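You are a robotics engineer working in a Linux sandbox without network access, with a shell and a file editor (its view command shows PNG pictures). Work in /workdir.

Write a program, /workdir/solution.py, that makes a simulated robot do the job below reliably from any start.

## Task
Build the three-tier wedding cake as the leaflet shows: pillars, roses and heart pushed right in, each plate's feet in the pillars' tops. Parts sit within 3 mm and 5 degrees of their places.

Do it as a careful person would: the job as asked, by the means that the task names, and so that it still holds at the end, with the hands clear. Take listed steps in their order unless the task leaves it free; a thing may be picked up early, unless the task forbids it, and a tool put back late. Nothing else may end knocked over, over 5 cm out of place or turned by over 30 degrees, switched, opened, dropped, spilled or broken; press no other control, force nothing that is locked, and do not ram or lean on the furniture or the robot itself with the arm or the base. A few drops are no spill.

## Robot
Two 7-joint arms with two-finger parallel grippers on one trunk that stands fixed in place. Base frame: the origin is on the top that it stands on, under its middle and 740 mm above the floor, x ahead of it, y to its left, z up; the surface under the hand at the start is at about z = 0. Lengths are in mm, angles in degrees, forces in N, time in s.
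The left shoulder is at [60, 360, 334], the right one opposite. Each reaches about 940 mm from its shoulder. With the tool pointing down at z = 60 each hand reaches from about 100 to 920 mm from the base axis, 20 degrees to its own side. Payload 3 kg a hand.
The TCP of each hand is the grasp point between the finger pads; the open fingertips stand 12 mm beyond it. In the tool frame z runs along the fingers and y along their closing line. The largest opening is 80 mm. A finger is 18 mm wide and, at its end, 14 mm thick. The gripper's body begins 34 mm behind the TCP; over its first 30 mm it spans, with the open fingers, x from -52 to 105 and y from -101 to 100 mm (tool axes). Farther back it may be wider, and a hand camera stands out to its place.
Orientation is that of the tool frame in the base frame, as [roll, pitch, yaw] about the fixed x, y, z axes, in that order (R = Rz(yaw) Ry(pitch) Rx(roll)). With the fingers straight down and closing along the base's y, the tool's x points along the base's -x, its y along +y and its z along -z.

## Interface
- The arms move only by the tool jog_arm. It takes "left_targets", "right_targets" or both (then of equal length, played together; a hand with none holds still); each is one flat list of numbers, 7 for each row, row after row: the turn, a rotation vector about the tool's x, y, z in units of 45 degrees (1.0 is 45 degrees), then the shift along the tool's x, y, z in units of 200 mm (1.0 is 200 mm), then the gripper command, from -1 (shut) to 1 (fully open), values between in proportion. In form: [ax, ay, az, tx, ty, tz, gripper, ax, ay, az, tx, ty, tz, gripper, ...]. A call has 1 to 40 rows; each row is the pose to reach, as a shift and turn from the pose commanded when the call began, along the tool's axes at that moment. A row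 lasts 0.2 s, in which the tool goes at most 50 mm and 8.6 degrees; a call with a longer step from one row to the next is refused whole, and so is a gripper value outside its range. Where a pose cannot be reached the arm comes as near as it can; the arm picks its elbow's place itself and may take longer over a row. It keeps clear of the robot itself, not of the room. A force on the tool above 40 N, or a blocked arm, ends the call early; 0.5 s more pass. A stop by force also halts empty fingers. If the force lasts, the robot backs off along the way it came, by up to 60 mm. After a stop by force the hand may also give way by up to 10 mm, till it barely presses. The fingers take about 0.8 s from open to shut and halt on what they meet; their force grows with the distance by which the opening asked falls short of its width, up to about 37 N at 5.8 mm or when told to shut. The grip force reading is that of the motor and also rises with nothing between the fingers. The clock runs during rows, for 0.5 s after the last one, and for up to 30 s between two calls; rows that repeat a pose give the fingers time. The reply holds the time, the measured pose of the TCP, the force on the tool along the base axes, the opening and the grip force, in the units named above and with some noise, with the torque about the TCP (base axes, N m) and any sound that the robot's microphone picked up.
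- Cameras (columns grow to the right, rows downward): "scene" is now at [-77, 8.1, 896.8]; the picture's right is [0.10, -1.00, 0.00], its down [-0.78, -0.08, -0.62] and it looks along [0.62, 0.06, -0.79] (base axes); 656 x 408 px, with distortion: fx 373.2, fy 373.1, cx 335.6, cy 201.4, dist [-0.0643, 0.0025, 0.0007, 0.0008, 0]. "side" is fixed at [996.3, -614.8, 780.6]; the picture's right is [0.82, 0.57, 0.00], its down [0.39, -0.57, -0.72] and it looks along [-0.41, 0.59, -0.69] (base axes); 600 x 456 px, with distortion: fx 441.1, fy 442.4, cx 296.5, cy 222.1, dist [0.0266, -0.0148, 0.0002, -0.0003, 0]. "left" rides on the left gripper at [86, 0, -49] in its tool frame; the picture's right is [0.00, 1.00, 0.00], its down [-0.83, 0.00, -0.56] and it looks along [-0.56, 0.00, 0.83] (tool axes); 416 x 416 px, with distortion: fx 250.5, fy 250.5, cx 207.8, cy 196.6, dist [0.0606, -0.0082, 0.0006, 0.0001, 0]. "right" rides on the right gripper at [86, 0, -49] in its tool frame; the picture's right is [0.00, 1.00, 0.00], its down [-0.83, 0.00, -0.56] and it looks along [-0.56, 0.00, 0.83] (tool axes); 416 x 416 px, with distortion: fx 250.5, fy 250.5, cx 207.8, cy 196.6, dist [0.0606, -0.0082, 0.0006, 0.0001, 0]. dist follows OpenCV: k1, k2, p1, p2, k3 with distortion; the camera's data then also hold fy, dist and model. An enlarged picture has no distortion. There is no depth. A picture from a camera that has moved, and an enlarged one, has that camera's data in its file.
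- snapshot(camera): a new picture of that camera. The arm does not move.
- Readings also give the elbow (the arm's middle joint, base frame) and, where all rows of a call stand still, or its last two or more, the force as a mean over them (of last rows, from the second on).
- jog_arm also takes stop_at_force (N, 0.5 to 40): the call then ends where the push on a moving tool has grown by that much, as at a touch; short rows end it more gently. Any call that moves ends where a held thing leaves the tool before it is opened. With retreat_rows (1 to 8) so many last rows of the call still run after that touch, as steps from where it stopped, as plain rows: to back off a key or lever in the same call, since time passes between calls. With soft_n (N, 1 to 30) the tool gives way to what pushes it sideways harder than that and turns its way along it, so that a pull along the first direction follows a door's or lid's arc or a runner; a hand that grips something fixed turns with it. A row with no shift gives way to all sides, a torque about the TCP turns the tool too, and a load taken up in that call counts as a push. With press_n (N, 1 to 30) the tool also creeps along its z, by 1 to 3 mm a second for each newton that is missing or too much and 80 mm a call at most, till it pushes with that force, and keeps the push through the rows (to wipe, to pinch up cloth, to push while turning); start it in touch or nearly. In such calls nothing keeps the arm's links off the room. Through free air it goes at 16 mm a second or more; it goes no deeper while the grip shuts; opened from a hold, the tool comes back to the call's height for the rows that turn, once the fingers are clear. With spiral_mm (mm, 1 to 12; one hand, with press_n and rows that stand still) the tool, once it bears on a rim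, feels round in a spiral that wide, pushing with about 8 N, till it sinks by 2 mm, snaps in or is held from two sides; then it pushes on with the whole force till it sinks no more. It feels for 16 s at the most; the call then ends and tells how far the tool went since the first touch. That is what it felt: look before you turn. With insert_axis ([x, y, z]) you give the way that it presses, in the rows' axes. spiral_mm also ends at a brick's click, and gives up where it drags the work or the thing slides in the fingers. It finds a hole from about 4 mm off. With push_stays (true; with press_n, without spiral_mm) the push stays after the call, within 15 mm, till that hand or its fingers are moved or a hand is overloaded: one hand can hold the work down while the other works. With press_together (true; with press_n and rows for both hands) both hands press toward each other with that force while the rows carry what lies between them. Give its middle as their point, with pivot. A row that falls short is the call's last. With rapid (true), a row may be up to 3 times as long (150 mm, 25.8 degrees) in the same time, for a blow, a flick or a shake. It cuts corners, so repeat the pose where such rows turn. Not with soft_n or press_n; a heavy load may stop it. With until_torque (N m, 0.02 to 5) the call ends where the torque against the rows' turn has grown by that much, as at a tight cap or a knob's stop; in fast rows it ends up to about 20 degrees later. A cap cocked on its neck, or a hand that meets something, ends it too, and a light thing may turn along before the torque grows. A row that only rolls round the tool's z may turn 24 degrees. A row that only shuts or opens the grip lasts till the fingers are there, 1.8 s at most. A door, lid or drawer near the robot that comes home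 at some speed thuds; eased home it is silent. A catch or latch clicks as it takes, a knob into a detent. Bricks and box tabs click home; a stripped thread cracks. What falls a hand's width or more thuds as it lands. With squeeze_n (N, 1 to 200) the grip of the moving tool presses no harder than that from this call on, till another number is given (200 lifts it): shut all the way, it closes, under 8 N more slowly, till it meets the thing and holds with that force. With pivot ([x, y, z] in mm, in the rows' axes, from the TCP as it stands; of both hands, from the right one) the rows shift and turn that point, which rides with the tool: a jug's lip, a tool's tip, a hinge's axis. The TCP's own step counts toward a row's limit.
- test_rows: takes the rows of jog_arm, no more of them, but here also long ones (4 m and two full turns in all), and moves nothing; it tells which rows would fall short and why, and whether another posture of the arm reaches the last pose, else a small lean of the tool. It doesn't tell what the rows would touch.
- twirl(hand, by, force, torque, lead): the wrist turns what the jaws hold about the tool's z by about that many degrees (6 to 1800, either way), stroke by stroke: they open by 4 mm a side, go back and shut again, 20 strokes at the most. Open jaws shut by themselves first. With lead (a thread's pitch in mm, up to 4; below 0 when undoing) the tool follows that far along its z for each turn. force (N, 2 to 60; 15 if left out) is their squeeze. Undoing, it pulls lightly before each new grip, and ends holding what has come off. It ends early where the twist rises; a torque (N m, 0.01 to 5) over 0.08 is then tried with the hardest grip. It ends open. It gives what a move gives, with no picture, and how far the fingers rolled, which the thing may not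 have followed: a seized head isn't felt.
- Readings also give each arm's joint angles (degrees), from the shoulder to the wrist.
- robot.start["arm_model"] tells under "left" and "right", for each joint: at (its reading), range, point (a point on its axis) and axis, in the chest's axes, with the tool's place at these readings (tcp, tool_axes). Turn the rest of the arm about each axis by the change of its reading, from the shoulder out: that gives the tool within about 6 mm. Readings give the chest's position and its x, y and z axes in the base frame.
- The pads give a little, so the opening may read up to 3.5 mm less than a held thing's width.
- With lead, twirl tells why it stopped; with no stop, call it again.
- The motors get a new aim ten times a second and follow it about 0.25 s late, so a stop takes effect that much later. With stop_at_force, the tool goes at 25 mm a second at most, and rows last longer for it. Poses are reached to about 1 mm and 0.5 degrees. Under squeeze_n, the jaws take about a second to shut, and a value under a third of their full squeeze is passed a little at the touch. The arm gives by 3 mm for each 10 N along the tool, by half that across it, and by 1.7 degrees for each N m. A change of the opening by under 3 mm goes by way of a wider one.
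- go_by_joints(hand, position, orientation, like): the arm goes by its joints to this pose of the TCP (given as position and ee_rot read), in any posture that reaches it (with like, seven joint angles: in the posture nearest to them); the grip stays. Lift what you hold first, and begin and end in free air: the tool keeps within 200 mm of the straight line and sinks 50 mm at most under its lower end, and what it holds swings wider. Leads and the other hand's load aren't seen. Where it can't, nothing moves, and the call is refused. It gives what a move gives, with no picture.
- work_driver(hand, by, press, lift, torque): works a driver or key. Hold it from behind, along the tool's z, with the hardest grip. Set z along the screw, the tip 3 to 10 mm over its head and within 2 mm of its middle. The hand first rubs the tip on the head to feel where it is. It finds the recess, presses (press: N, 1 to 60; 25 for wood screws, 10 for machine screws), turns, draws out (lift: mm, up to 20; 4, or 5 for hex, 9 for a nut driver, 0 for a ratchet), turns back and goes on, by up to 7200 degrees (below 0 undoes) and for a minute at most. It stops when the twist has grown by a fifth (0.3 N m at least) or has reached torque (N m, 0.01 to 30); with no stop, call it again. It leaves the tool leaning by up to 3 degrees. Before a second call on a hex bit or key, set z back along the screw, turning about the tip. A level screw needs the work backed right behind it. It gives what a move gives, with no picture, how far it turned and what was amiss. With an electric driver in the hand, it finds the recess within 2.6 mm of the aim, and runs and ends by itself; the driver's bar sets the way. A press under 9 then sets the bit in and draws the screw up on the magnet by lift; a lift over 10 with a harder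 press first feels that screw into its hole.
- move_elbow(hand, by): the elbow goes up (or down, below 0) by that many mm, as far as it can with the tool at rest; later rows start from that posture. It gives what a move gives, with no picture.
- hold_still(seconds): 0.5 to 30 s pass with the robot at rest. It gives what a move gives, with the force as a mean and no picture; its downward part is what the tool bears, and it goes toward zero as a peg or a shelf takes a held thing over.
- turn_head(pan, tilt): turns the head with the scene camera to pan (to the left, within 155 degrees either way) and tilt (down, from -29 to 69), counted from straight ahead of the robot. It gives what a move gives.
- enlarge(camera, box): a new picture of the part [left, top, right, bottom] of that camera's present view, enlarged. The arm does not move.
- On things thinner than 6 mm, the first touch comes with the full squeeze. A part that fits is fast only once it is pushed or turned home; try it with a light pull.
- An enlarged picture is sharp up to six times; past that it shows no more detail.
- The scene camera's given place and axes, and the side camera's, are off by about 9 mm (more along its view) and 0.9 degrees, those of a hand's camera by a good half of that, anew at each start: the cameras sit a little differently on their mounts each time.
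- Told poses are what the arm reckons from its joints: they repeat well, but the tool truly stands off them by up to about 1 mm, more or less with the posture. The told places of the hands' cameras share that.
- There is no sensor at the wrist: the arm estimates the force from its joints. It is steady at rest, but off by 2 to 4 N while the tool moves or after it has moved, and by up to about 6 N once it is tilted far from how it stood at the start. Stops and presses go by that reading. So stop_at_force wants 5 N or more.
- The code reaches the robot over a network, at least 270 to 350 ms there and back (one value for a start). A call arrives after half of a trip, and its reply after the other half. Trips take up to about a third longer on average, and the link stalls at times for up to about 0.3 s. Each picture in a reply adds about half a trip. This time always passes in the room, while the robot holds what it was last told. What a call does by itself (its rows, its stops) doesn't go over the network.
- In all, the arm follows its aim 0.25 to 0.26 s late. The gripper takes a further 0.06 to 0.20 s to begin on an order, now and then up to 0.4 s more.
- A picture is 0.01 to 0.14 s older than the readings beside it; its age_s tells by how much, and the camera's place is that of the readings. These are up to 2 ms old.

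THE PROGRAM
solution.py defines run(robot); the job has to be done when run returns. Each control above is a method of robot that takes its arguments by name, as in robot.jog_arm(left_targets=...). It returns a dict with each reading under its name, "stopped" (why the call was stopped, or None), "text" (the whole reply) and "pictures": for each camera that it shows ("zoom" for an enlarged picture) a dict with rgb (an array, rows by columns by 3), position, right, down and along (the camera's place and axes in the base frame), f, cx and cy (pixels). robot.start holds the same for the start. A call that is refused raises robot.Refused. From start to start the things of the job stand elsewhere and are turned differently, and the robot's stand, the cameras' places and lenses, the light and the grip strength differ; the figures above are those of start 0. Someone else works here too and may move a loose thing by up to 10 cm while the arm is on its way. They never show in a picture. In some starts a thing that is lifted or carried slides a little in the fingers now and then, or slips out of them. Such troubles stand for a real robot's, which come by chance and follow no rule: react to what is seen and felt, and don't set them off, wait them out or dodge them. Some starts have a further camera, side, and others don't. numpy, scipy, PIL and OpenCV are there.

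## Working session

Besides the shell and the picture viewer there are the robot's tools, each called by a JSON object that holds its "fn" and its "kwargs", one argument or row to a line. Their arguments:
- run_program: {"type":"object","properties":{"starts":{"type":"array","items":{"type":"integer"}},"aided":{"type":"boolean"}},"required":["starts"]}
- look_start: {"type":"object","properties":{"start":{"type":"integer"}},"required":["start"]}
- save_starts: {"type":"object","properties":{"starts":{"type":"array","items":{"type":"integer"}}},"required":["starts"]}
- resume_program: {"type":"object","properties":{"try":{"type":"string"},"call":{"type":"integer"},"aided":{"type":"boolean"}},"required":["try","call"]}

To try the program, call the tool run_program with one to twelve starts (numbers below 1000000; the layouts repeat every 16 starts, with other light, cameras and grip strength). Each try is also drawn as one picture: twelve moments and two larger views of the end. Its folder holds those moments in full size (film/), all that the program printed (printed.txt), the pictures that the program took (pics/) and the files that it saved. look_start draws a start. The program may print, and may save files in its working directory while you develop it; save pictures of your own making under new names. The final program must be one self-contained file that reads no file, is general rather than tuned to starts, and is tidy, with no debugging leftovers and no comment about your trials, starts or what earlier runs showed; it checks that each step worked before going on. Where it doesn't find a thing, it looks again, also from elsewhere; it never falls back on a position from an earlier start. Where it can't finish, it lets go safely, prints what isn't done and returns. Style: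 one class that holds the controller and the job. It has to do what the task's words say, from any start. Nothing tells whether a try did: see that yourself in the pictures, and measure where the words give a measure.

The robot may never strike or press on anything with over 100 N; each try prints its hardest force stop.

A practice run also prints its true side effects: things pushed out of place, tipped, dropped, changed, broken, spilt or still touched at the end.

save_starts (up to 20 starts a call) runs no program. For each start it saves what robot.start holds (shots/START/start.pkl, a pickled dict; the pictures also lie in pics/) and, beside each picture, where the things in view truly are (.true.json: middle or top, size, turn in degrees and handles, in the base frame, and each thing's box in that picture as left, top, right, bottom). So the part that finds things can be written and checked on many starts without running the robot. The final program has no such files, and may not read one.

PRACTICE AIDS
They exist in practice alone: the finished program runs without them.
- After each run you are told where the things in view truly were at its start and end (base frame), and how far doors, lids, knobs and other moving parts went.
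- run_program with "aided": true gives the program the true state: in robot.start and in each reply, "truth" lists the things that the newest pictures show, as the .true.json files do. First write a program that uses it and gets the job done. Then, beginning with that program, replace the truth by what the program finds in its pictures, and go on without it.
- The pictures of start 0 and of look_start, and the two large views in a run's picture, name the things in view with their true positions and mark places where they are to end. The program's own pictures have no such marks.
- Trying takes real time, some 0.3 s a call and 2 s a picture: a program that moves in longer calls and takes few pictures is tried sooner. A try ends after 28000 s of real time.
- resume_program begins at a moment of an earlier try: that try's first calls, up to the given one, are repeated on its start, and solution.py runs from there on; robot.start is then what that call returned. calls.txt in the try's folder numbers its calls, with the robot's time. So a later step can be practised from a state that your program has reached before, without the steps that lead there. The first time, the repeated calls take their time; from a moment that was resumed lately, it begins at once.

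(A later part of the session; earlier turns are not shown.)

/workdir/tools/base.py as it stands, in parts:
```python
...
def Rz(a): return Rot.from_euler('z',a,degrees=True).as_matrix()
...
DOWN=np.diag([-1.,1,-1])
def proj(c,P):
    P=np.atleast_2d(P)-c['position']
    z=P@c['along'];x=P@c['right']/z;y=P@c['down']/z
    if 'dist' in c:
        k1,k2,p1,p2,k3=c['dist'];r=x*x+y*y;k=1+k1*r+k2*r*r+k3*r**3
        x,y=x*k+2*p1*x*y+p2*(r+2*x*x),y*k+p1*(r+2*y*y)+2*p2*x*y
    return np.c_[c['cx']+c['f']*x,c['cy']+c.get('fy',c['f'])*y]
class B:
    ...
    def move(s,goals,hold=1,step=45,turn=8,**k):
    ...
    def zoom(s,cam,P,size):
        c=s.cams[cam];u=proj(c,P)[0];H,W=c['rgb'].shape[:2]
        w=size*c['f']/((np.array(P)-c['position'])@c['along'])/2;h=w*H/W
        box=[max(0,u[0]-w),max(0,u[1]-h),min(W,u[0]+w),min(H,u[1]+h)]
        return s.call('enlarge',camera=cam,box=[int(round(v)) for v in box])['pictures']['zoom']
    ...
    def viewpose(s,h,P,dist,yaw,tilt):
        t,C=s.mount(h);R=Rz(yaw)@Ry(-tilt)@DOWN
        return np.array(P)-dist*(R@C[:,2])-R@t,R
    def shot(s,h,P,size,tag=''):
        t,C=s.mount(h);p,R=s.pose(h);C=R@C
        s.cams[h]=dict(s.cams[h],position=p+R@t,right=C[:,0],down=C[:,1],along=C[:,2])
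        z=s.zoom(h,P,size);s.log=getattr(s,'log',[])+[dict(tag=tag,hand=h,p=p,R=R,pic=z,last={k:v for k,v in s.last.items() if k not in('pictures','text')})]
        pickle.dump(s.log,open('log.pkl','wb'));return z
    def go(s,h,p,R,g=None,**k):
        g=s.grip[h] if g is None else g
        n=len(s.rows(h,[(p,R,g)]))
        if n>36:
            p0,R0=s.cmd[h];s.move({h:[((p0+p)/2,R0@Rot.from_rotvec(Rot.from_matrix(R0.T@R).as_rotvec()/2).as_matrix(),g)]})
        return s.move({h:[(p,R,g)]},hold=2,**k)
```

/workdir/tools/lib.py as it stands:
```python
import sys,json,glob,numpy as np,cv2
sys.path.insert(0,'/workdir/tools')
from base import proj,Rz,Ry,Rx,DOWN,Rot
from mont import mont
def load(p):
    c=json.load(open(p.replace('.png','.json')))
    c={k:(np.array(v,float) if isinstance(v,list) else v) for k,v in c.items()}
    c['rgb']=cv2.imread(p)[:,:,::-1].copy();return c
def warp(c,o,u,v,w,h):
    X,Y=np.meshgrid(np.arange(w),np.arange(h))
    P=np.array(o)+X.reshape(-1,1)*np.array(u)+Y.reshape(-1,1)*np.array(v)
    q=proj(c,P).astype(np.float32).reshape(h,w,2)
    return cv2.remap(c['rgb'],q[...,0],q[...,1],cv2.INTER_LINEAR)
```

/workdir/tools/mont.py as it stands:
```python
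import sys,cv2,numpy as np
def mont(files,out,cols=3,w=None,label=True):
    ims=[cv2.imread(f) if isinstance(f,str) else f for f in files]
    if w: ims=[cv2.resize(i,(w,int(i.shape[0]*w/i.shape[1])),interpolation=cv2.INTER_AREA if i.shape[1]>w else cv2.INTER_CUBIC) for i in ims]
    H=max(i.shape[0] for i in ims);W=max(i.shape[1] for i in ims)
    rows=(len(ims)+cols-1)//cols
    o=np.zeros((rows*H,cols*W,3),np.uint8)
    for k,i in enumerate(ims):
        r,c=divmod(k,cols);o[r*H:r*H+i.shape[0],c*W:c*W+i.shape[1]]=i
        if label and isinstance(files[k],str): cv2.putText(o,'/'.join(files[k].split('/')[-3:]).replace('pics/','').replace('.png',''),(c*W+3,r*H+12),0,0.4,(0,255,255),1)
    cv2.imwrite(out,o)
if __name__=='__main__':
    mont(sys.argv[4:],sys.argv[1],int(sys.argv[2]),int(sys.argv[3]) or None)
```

```bash
cd /workdir; d=$(ls -d runs/* | tail -1); grep -v '^#.*None$\|joints allow[^|]*$' $d/printed.txt | sed 's/ q \[.*//; s/err.*\] F/F/' | cut -c1-200; python3 tools/mont.py /tmp/m.png 4 0 $(ls $d/pics/*zoom.png)
```

```text
   right at [ 620.1 -199.6  330.2] F [0.7, 2.0, 0.3] M [-0.29, 0.02, -0.12] gap 80.0 0.1
   left at [620.1 200.1 400.2] F [1.0, 0.6, 0.1] M [-0.02, 0.13, -0.18] gap 80.0 0.1
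   left at [621.   62.1 313.6] F [-1.4, -1.5, 0.1] M [0.14, 0.34, -0.14] gap 80.0 0.0
   right at [ 736.1 -236.   200.1] F [-0.5, 0.2, 0.3] M [0.02, -0.2, -0.32] gap 45.0 0.1
   right at [ 736.5 -235.6   75. ] F [0.1, 0.0, -0.3] M [-0.05, -0.11, -0.17] gap 45.0 0.1
   right at [ 736.5 -235.6   75.1] F [0.4, 0.1, -0.2] M [-0.02, -0.14, -0.18] gap 17.3 29.2
   right at [ 736.5 -235.7   77.4] F [0.6, 0.9, -0.6] M [-0.07, -0.02, -0.21] gap 17.3 29.2
   right at [ 736.3 -235.6   82.9] F [0.8, 1.5, -0.8] M [-0.21, 0.04, -0.22] gap 17.3 28.8
   right at [ 736.2 -235.7   90.1] F [0.2, 1.2, -0.7] M [-0.13, 0.01, -0.16] gap 17.3 28.9
   right at [ 735.9 -235.5  104.7] F [0.1, 1.1, -0.7] M [-0.2, -0.11, -0.16] gap 17.3 28.8
   right at [ 736.5 -236.   250.1] F [-0.2, 0.0, -0.3] M [0.0, 0.01, -0.13] gap 17.3 28.9
   right at [ 619.8 -129.9  291.8] F [0.5, 1.1, -0.4] M [-0.02, -0.09, -0.16] gap 17.3 28.8
   right at [ 737.  -235.8  250.1] F [0.2, 0.6, -0.7] M [-0.16, 0.04, -0.26] gap 17.3 29.8
   right at [ 735.9 -236.2  109.9] F [-0.1, 0.7, 0.5] M [-0.27, 0.02, -0.15] gap 17.3 29.2
   right at [ 736.3 -235.9   75.1] F [0.5, 1.9, 2.2] M [-0.13, -0.03, -0.07] gap 17.3 28.8
   right at [ 736.3 -235.9   75.1] F [0.0, 1.9, 1.5] M [-0.18, -0.03, -0.06] gap 45.4 0.1
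   right at [ 737.1 -236.   250.1] F [0.0, 0.2, 0.4] M [-0.12, -0.08, -0.24] gap 45.4 0.0
   right at [ 662.3 -189.8  199.7] F [1.4, -0.6, -0.1] M [0.1, 0.07, -0.04] gap 45.4 0.1
   right at [ 662.3 -189.4   89.4] F [1.8, 0.4, 1.0] M [0.03, 0.26, -0.19] gap 45.4 0.1
   right at [ 662.2 -189.4   89.2] F [0.8, 0.5, 0.1] M [-0.03, 0.06, -0.13] gap 17.3 29.2
   right at [ 662.3 -189.6   92. ] F [0.7, 0.8, -1.0] M [-0.2, -0.02, -0.19] gap 17.3 29.0
   right at [ 662.3 -189.4   96.9] F [0.9, 0.6, -1.3] M [-0.11, 0.1, -0.17] gap 17.3 28.8
   right at [ 662.2 -189.5  104.1] F [0.4, 0.4, -1.1] M [0.0, 0.04, -0.18] gap 17.3 29.0
   right at [ 662.3 -189.7  119.3] F [-1.3, 0.1, -0.6] M [0.05, -0.24, -0.21] gap 17.3 29.2
   right at [ 662.4 -189.3  249.6] F [0.1, 0.1, -0.8] M [0.0, 0.02, -0.02] gap 17.3 29.6
   right at [ 620.5 -129.9  302.5] F [0.8, 0.5, -0.7] M [-0.07, -0.12, -0.14] gap 17.3 29.0
   left at [560.3 330.3 400. ] F [1.9, -1.9, -0.2] M [0.14, 0.12, -0.09] gap 80.0 0.0
   right at [567.1  49.7 259.7] F [-0.2, -0.3, -0.5] M [0.07, -0.1, -0.11] gap 17.3 28.9
   right at [567.6  49.1 178.8] F [1.4, 0.8, 1.3] M [-0.15, 0.11, 0.05] gap 17.3 29.2
   right at [567.7  49.4 172.8] F [0.9, 0.6, 0.9] M [-0.08, 0.1, -0.04] gap 17.3 29.6
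   right at [567.7  49.2 167.2] F [1.0, 1.3, 0.5] M [-0.25, 0.19, 0.11] gap 17.3 28.6
   right at [567.7  49.4 160.9] F [0.3, 1.0, 0.7] M [-0.1, -0.05, -0.16] gap 17.3 29.2
   right at [568.   49.5 155.1] F [-0.1, 1.0, -0.3] M [-0.04, 0.02, -0.14] gap 17.3 29.5
   right at [568.1  49.5 149.4] F [0.5, -0.5, -0.1] M [0.03, -0.04, -0.06] gap 17.3 28.9
   right at [568.   49.4 143.1] F [0.0, -0.1, 1.0] M [0.02, 0.04, -0.1] gap 17.3 29.0
   right at [567.9  49.5 141. ] F [-0.2, 0.6, 1.2] M [-0.01, -0.13, -0.06] gap 17.3 28.5
   right at [567.9  49.4 140. ] F [1.0, 0.8, 1.4] M [-0.09, 0.15, -0.07] gap 17.3 29.5
   right at [567.9  49.5 139.1] F [0.4, 0.8, 1.4] M [-0.16, 0.06, 0.03] gap 17.3 29.2
   right at [567.8  49.4 138. ] F [0.3, 1.3, 1.1] M [0.03, 0.11, -0.01] gap 17.3 28.8
   right at [567.9  49.4 136.9] F [0.3, 1.4, 1.0] M [-0.1, 0.03, -0.04] gap 17.3 29.2
   right at [568.   49.6 135.6] F [-0.1, 2.4, 0.8] M [-0.17, 0.0, -0.03] gap 17.3 28.7
   right at [568.   49.6 135.6] F [0.0, 2.1, 0.9] M [-0.15, 0.0, -0.01] gap 17.3 29.3
   right at [567.8  49.2 134.6] F [0.1, 2.5, 1.1] M [-0.18, 0.0, -0.07] gap 17.3 28.8
   right at [567.9  49.7 133.6] F [0.6, 2.3, 1.2] M [-0.17, -0.02, -0.16] gap 17.3 28.9
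   right at [567.8  49.6 133. ] F [0.6, 2.3, 2.5] M [-0.12, -0.02, -0.16] gap 17.3 29.2
   right at [567.8  49.6 132.9] F [-0.7, 1.4, 5.9] M [-0.15, -0.01, -0.15] gap 17.3 29.3
   right at [567.4  49.8 132.8] F [0.7, 1.8, 5.1] M [-0.19, 0.08, -0.02] gap 17.3 29.3
   right at [567.3  49.6 132.9] F [0.9, 1.4, 1.0] M [-0.08, -0.02, -0.03] gap 17.3 28.5
   right at [567.5  49.3 134.7] F [0.7, 1.2, 0.5] M [-0.05, 0.05, -0.25] gap 17.3 29.2
   right at [567.3  49.3 135.7] F [1.0, 1.0, -0.3] M [-0.09, 0.11, -0.28] gap 17.3 29.0
   right at [567.5  49.5 136.7] F [0.5, 1.0, -0.3] M [-0.05, 0.06, -0.24] gap 17.3 28.6
   right at [567.3  49.5 137.5] F [0.6, 0.5, -0.1] M [-0.02, -0.02, -0.11] gap 17.3 28.6
   right at [567.4  49.4 138.4] F [0.5, -0.1, -0.8] M [0.01, 0.0, -0.19] gap 17.3 29.0
   right at [567.3  49.6 140.9] F [1.1, -0.2, -1.0] M [0.04, 0.11, -0.2] gap 17.3 29.1
   right at [567.4  49.4 142.7] F [1.6, 0.7, -0.4] M [-0.12, 0.23, -0.18] gap 17.3 29.2
   right at [567.3  49.4 142.6] F [1.7, 0.5, -0.1] M [-0.1, 0.21, -0.22] gap 45.4 0.0
   right at [568.   49.6 283. ] F [0.3, 0.1, 0.7] M [-0.2, 0.07, -0.16] gap 45.4 0.0
   right at [ 534.6 -224.2  300.3] F [-0.1, 0.0, 0.2] M [0.03, 0.0, -0.07] gap 80.0 0.1
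   right at [ 534.4 -224.    70. ] F [0.0, 0.8, 0.1] M [-0.07, 0.0, -0.01] gap 80.0 0.1
   right at [ 534.4 -224.    69.9] F [0.6, 0.4, 0.3] M [-0.09, 0.03, -0.18] gap 68.2 2.3
   right at [ 534.5 -224.    72.6] F [0.6, 0.3, -1.5] M [-0.08, 0.08, -0.22] gap 67.0 2.1
   right at [ 534.7 -223.9   79.8] F [0.7, -0.3, -2.6] M [-0.04, 0.01, -0.1] gap 67.0 2.5
   right at [ 534.8 -223.9   99.9] F [0.5, 0.6, -1.8] M [0.09, 0.04, 0.0] gap 67.0 2.9
   right at [ 534.5 -224.   200.1] F [1.2, -0.7, -2.1] M [-0.03, 0.19, -0.14] gap 67.0 2.2
   left at [621.   61.4 314.1] F [1.4, 2.0, 0.9] M [-0.14, 0.36, -0.31] gap 80.0 0.1
   right at [ 619.8 -130.1  299.7] F [0.5, 1.1, -1.3] M [-0.16, -0.02, -0.2] gap 67.0 2.3
   right at [ 534.3 -223.6  200.5] F [-0.1, 0.7, -2.7] M [-0.01, -0.05, -0.13] gap 67.0 2.1
   right at [ 534.6 -223.9   84.8] F [-1.6, 0.3, -1.1] M [-0.07, -0.13, -0.22] gap 67.0 2.8
   right at [ 534.6 -223.8   70.2] F [-0.9, 1.4, -0.5] M [-0.22, 0.04, -0.14] gap 67.0 2.3
   right at [ 534.7 -223.9   70.2] F [-0.8, 1.0, 0.5] M [-0.17, -0.02, -0.11] gap 80.0 0.1
   right at [ 534.6 -224.2  300. ] F [0.5, 1.6, 0.6] M [-0.14, 0.04, -0.19] gap 80.0 0.0
```

View /tmp/m.png

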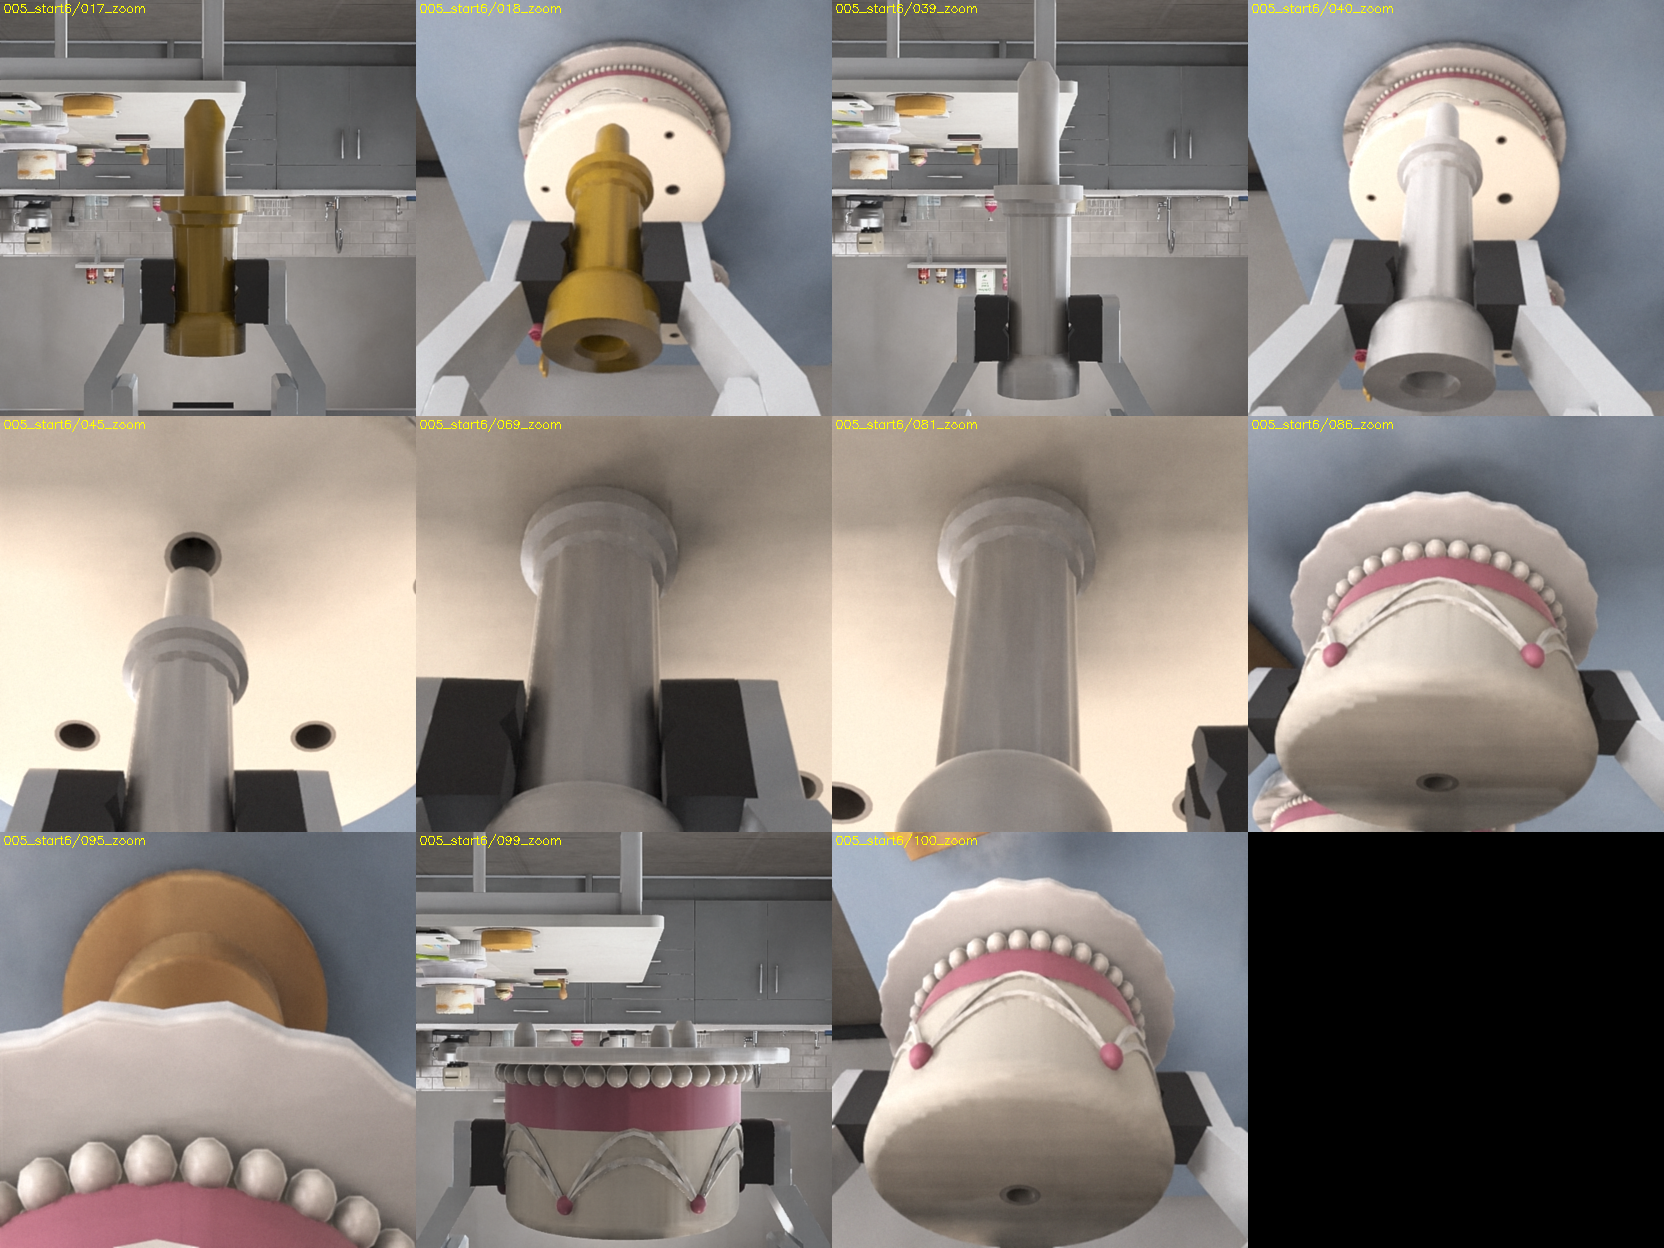

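```bash
cd /workdir; cat >> tools/lib.py <<'E'
import pickle
def ray(c,u):
    u=np.atleast_2d(u);return c['along']+np.outer((u[:,0]-c['cx'])/c['f'],c['right'])+np.outer((u[:,1]-c['cy'])/c['f'],c['down'])
def onz(c,u,z):
    d=ray(c,u);return c['position']+d*((z-c['position'][2])/d[:,2])[:,None]
CAL6={'left':[-1.42,-2.91,10.63,-.35,.23,-.5,.995],'right':[-8.6,3.56,2.77,.05,-.33,-.52,1.005]}
def corr(e,x=None):
    x=np.array(CAL6[e['hand']] if x is None else x)
    c=dict(e['pic']);R=e['R'];Q=R@Rot.from_rotvec(np.radians(x[3:6])).as_matrix()@R.T
    c['position']=c['position']+R@x[:3];c['f']=c['f']*x[6]
    for k in('right','down','along'):c[k]=Q@c[k]
    return c
def grid(w,x0,y0,s,step=10,sy=-1,lab=2):
    w=w[:,:,::-1].copy();H,W=w.shape[:2]
    for v in range(int(np.ceil(x0/step))*step,int(x0+W/s),step):
        x=int((v-x0)*s);w[::4,x]=(0,255,255) if v else (0,0,255)
        if v%(lab*step)==0:cv2.putText(w,str(v),(x-8,16),0,0.4,(0,255,255))
    for v in range(-500,500,step):
        y=int((v-y0)*s*sy)
        if 0<=y<H:
            w[y,::4]=(0,255,255) if v else (0,0,255)
            if v%(lab*step)==0:cv2.putText(w,str(v),(0,y+3),0,0.4,(0,255,255))
    return w
E
cat > /tmp/e1.py <<'E'
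def run(robot):
    b=B(robot)
    b.move({'right':[([620,-200,400],DOWN)],'left':[([620,200,330],DOWN)]})
    G=np.array([620,100,270.])
    b.go('right',*b.viewpose('right',G,260,90,55.8))
    def pick(P,z,R,g=50,sq=200):
        b.go('left',[P[0],P[1],200],R,g);b.go('left',[P[0],P[1],z],R);b.move({'left':[([P[0],P[1],z],R,0)]},hold=6,squeeze_n=sq)
        b.go('left',[P[0],P[1],250],R)
    def back(P,z,R):
        b.go('left',[P[0],P[1],250],R);b.go('left',[P[0],P[1],z+30],R);b.go('left',[P[0],P[1],z],R,stop_at_force=10);b.go('left',b.cmd['left'][0],R,50);b.go('left',[P[0],P[1],250],R)
    P=[763.4,279.6];pick(P,66,DOWN,sq=12)
    b.go('left',G+[0,0,15],Rz(-90)@DOWN);b.shot('right',G,70,'rose');b.shot('left',G,80,'rose');back(P,66,DOWN)
    P=[749.4,471.6];R=Rz(-86)@DOWN;pick(P,85,R,30)
    b.go('left',G+[0,0,22],Rz(-90)@DOWN);b.shot('right',G,95,'heart');b.shot('left',G,95,'heart')
    b.go('left',G+[0,0,22],DOWN);b.shot('right',G,95,'heart')
    back(P,85,R)
    b.go('left',[620,330,350],DOWN)
    T=np.array([534.8,-224,0]);R=Rz(86)@DOWN
    b.go('right',T+[0,0,300],R,80);b.go('right',T+[0,0,70],R,80,step=25)
    b.move({'right':[(T+[0,0,70],R,0)]},hold=8,squeeze_n=20)
    b.go('right',T+[0,0,70],R,80);b.shot('right',T+[0,0,70],130,'top');b.go('right',T+[0,0,300],R)
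    b.go('right',[620,-400,330],DOWN)
    b.zoom('side',T+[0,0,50],150)
E
cat tools/base.py /tmp/e1.py > solution.py
```

```text
(no output)
```

{"fn": "run_program", "kwargs": {
  "starts": [6],
  "aided": true
}}

```text
start 6: the program ran to its end; ended at 84 s after 37 calls; force stops 0; side effects: none; picture: runs/006_start6/film.png
truly, at the start (base frame, mm): middle cake tier middle [533.0, 310.0, 62.0], turned 106.0 degrees; top cake tier middle [534.0, -223.0, 57.0], turned 86.0 degrees; heart topper middle [749.0, 473.0, 60.0], turned 94.0 degrees; tall white pillar middle [694.0, -311.0, 56.0], turned 105.0 degrees; short gold pillar middle [752.0, -296.0, 53.0], turned 105.0 degrees; sugar rose middle [763.0, 281.0, 47.0], turned 94.0 degrees; tall white pillar middle [678.0, -250.0, 56.0], turned 105.0 degrees; short gold pillar middle [736.0, -235.0, 53.0], turned 105.0 degrees; sugar rose middle [758.0, 345.0, 47.0], turned 94.0 degrees; tall white pillar middle [662.0, -189.0, 56.0], turned 105.0 degrees; short gold pillar middle [720.0, -174.0, 53.0], turned 105.0 degrees; sugar rose middle [753.0, 409.0, 47.0], turned 94.0 degrees; bottom cake tier middle [615.0, 50.0, 44.0], turned 90.0 degrees; wide wooden riser middle [533.0, 310.0, 18.0], turned 106.0 degrees; narrow wooden riser middle [534.0, -223.0, 18.0], turned 86.0 degrees; wedding cake leaflet middle [295.0, -197.0, 133.0], turned 99.0 degrees
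truly, at the end (base frame, mm): middle cake tier middle [533.0, 310.0, 62.0], turned 106.0 degrees; top cake tier middle [534.0, -223.0, 57.0], turned 86.0 degrees; heart topper middle [749.0, 472.0, 60.0], turned 94.0 degrees; tall white pillar middle [694.0, -311.0, 56.0], turned 105.0 degrees; short gold pillar middle [752.0, -296.0, 53.0], turned 105.0 degrees; sugar rose middle [763.0, 280.0, 47.0], turned 94.0 degrees; tall white pillar middle [678.0, -250.0, 56.0], turned 105.0 degrees; short gold pillar middle [736.0, -235.0, 53.0], turned 105.0 degrees; sugar rose middle [758.0, 345.0, 47.0], turned 94.0 degrees; tall white pillar middle [662.0, -189.0, 56.0], turned 105.0 degrees; short gold pillar middle [720.0, -174.0, 53.0], turned 105.0 degrees; sugar rose middle [753.0, 408.0, 47.0], turned 94.0 degrees; wide wooden riser middle [533.0, 310.0, 18.0], turned 106.0 degrees; pillar block middle [707.0, -242.0, 22.0], turned 105.0 degrees; flower block middle [756.0, 377.0, 22.0], turned 94.0 degrees; narrow wooden riser middle [540.0, -223.0, 18.0], turned 87.0 degrees
-0.3  0. ] [-0.2  -0.01 -0.1 ] F [1.5, -0.5, 1.1] M [0.02, 0.16, -0.24] gap 49.4 0.0 q [-17.9, 44.8, 10.4, 90.3, -9.9, 45.9, -89.6]
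   >> left joints allow a turn about the tool's z of: [140.0, -240.0]
# jog_arm real 1.3 t 62.7 [] None
   left at [749.7 471.2 250.3] err [ 0.3 -0.4  0.3] [-0.2  -0.01 -0.1 ] F [0.7, 2.0, -1.0] M [-0.15, 0.03, -0.23] gap 49.4 0.0 q [-19.3, 31.4, 12.6, 87.0, -7.1, 62.5, -91.2]
   >> left joints allow a turn about the tool's z of: [130.0, -220.0]
# jog_arm real 2.7 t 66.2 [] None
   left at [619.5 330.2 349.3] err [-0.5  0.2 -0.7] [ 0.1 -0.1  0.1] F [0.8, 0.5, -0.6] M [0.17, 0.3, -0.05] gap 49.4 0.1 q [-6.2, 1.4, 9.3, 114.2, -0.3, 64.3, 3.4]
   >> left joints allow a turn about the tool's z of: [210.0, -110.0]
# jog_arm real 1.5 t 68.8 [] None
   right at [ 535.1 -224.   300.9] err [0.3 0.  0.9] [ 0.3  -0.02  0.1 ] F [1.1, 1.7, -0.4] M [-0.19, 0.18, -0.15] gap 80.0 0.1 q [5.0, -7.2, 10.7, 131.7, 1.9, 55.3, -71.6]
   >> right joints allow a turn about the tool's z of: [190.0, -140.0]
# jog_arm real 2.6 t 72.1 [] None
   right at [ 534.8 -223.9   70.1] err [0.  0.1 0.1] [ 0.3  -0.02  0.1 ] F [-0.2, 0.4, 0.5] M [0.02, -0.02, -0.14] gap 80.0 0.1 q [6.6, 20.3, 8.3, 138.0, -7.0, 21.9, -65.3]
   >> right joints allow a turn about the tool's z of: [230.0, -180.0]
# jog_arm real 3.3 t 75.3 [] None
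   right at [ 534.3 -223.6   70.9] err [-0.5  0.4  0.9] [-0.19  0.11 -0.  ] F [-0.7, -0.2, 3.1] M [0.09, 0.07, 0.0] gap 51.5 16.4 q [7.2, 20.2, 7.9, 137.9, -7.5, 22.4, -64.5]
   >> right joints allow a turn about the tool's z of: [230.0, -180.0]
# jog_arm real 2.2 t 77.0 [] None
   right at [ 534.3 -223.5   69.6] err [-0.5  0.5 -0.4] [-0.19  0.21 -0.  ] F [-0.9, 0.1, 1.2] M [0.13, -0.13, -0.03] gap 79.7 0.1 q [7.2, 20.3, 7.9, 137.8, -7.5, 22.4, -64.5]
   >> right joints allow a turn about the tool's z of: [230.0, -180.0]
# enlarge real 1.1 t None ['zoom'] None
# jog_arm real 1.7 t 80.0 [] None
   right at [ 534.9 -224.1  300.2] err [ 0.1 -0.1  0.2] [-0.1   0.01 -0.  ] F [0.1, 0.5, 0.2] M [-0.06, 0.03, -0.13] gap 79.7 0.1 q [4.8, -7.2, 11.0, 131.7, 1.5, 55.4, -71.1]
   >> right joints allow a turn about the tool's z of: [190.0, -140.0]
# jog_arm real 2.0 t 83.5 [] None
   right at [ 620.2 -400.3  330.3] err [ 0.2 -0.3  0.3] [0.  0.1 0. ] F [0.4, 1.4, 0.7] M [-0.28, -0.01, -0.16] gap 79.7 0.0 q [-6.5, 2.6, 2.5, 115.6, -0.1, 62.0, -4.0]
   >> right joints allow a turn about the tool's z of: [120.0, -200.0]
# enlarge real 1.7 t None ['zoom'] None
```

```bash
cd /workdir; d=$(ls -d runs/* | tail -1); grep -v '^#.*None$\|joints allow[^|]*$' $d/printed.txt | sed 's/ q \[.*//; s/err.*\] F/F/' | awk '{k=$NF" "$(NF-1); if ($(NF-1)!=p) print; p=$(NF-1)}' | cut -c1-200; python3 - <<'E'
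import sys;sys.path.insert(0,'/workdir/tools')
from lib import *
l1=pickle.load(open('runs/005_start6/log.pkl','rb'));l2=pickle.load(open('runs/006_start6/log.pkl','rb'))
ims=[]
for e in [e for e in l1 if e['hand']=='left']+[e for e in l2 if e['hand']=='right' and e['tag']!='top']:
    o='right' if e['hand']=='left' else 'left';p=np.array(e['last'][o+'_position']);s=7
    x0=-60 if e['tag']=='topheld' else -30
    ims.append(grid(warp(corr(e),p+[x0,0,22],[1/s,0,0],[0,0,-1/s],int(-2*x0*s),750),x0,22,s,5))
cv2.imwrite('/tmp/m.png',np.hstack([ims[i] for i in (0,1,3,4)]))
cv2.imwrite('/tmp/m2.png',np.hstack([ims[2][:600],ims[5][:600]]))
mont([e['pic']['rgb'][:,:,::-1].copy() for e in l2 if e['hand']=='left' or e['tag']=='top']+[sorted(glob.glob('runs/006_start6/pics/*zoom.png'))[-1]],'/tmp/m3.png',4,400)
E
```

```text
   right at [ 620.4 -199.8  399.8] F [0.8, 1.8, 0.3] M [-0.3, 0.0, -0.11] gap 80.0 0.1
   left at [763.2 279.9 199.8] F [-0.2, -1.2, 1.0] M [0.26, 0.15, -0.02] gap 50.0 0.0
   left at [763.9 279.8  66.2] F [2.3, -0.7, -0.6] M [0.2, 0.18, -0.28] gap 31.8 10.5
   left at [763.6 279.9  66. ] F [1.4, 0.2, 0.9] M [0.14, 0.17, 0.0] gap 49.8 0.0
   left at [749.4 471.4 199.9] F [1.2, -0.4, -1.5] M [0.12, -0.06, -0.22] gap 30.4 0.1
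   left at [749.6 471.1  84.9] F [0.4, -0.3, -1.3] M [0.08, 0.2, -0.13] gap 4.6 28.7
   left at [749.8 471.3  85. ] F [1.5, -0.5, 1.1] M [0.02, 0.16, -0.24] gap 49.4 0.0
   right at [ 535.1 -224.   300.9] F [1.1, 1.7, -0.4] M [-0.19, 0.18, -0.15] gap 80.0 0.1
   right at [ 534.3 -223.6   70.9] F [-0.7, -0.2, 3.1] M [0.09, 0.07, 0.0] gap 51.5 16.4
   right at [ 534.3 -223.5   69.6] F [-0.9, 0.1, 1.2] M [0.13, -0.13, -0.03] gap 79.7 0.1
```

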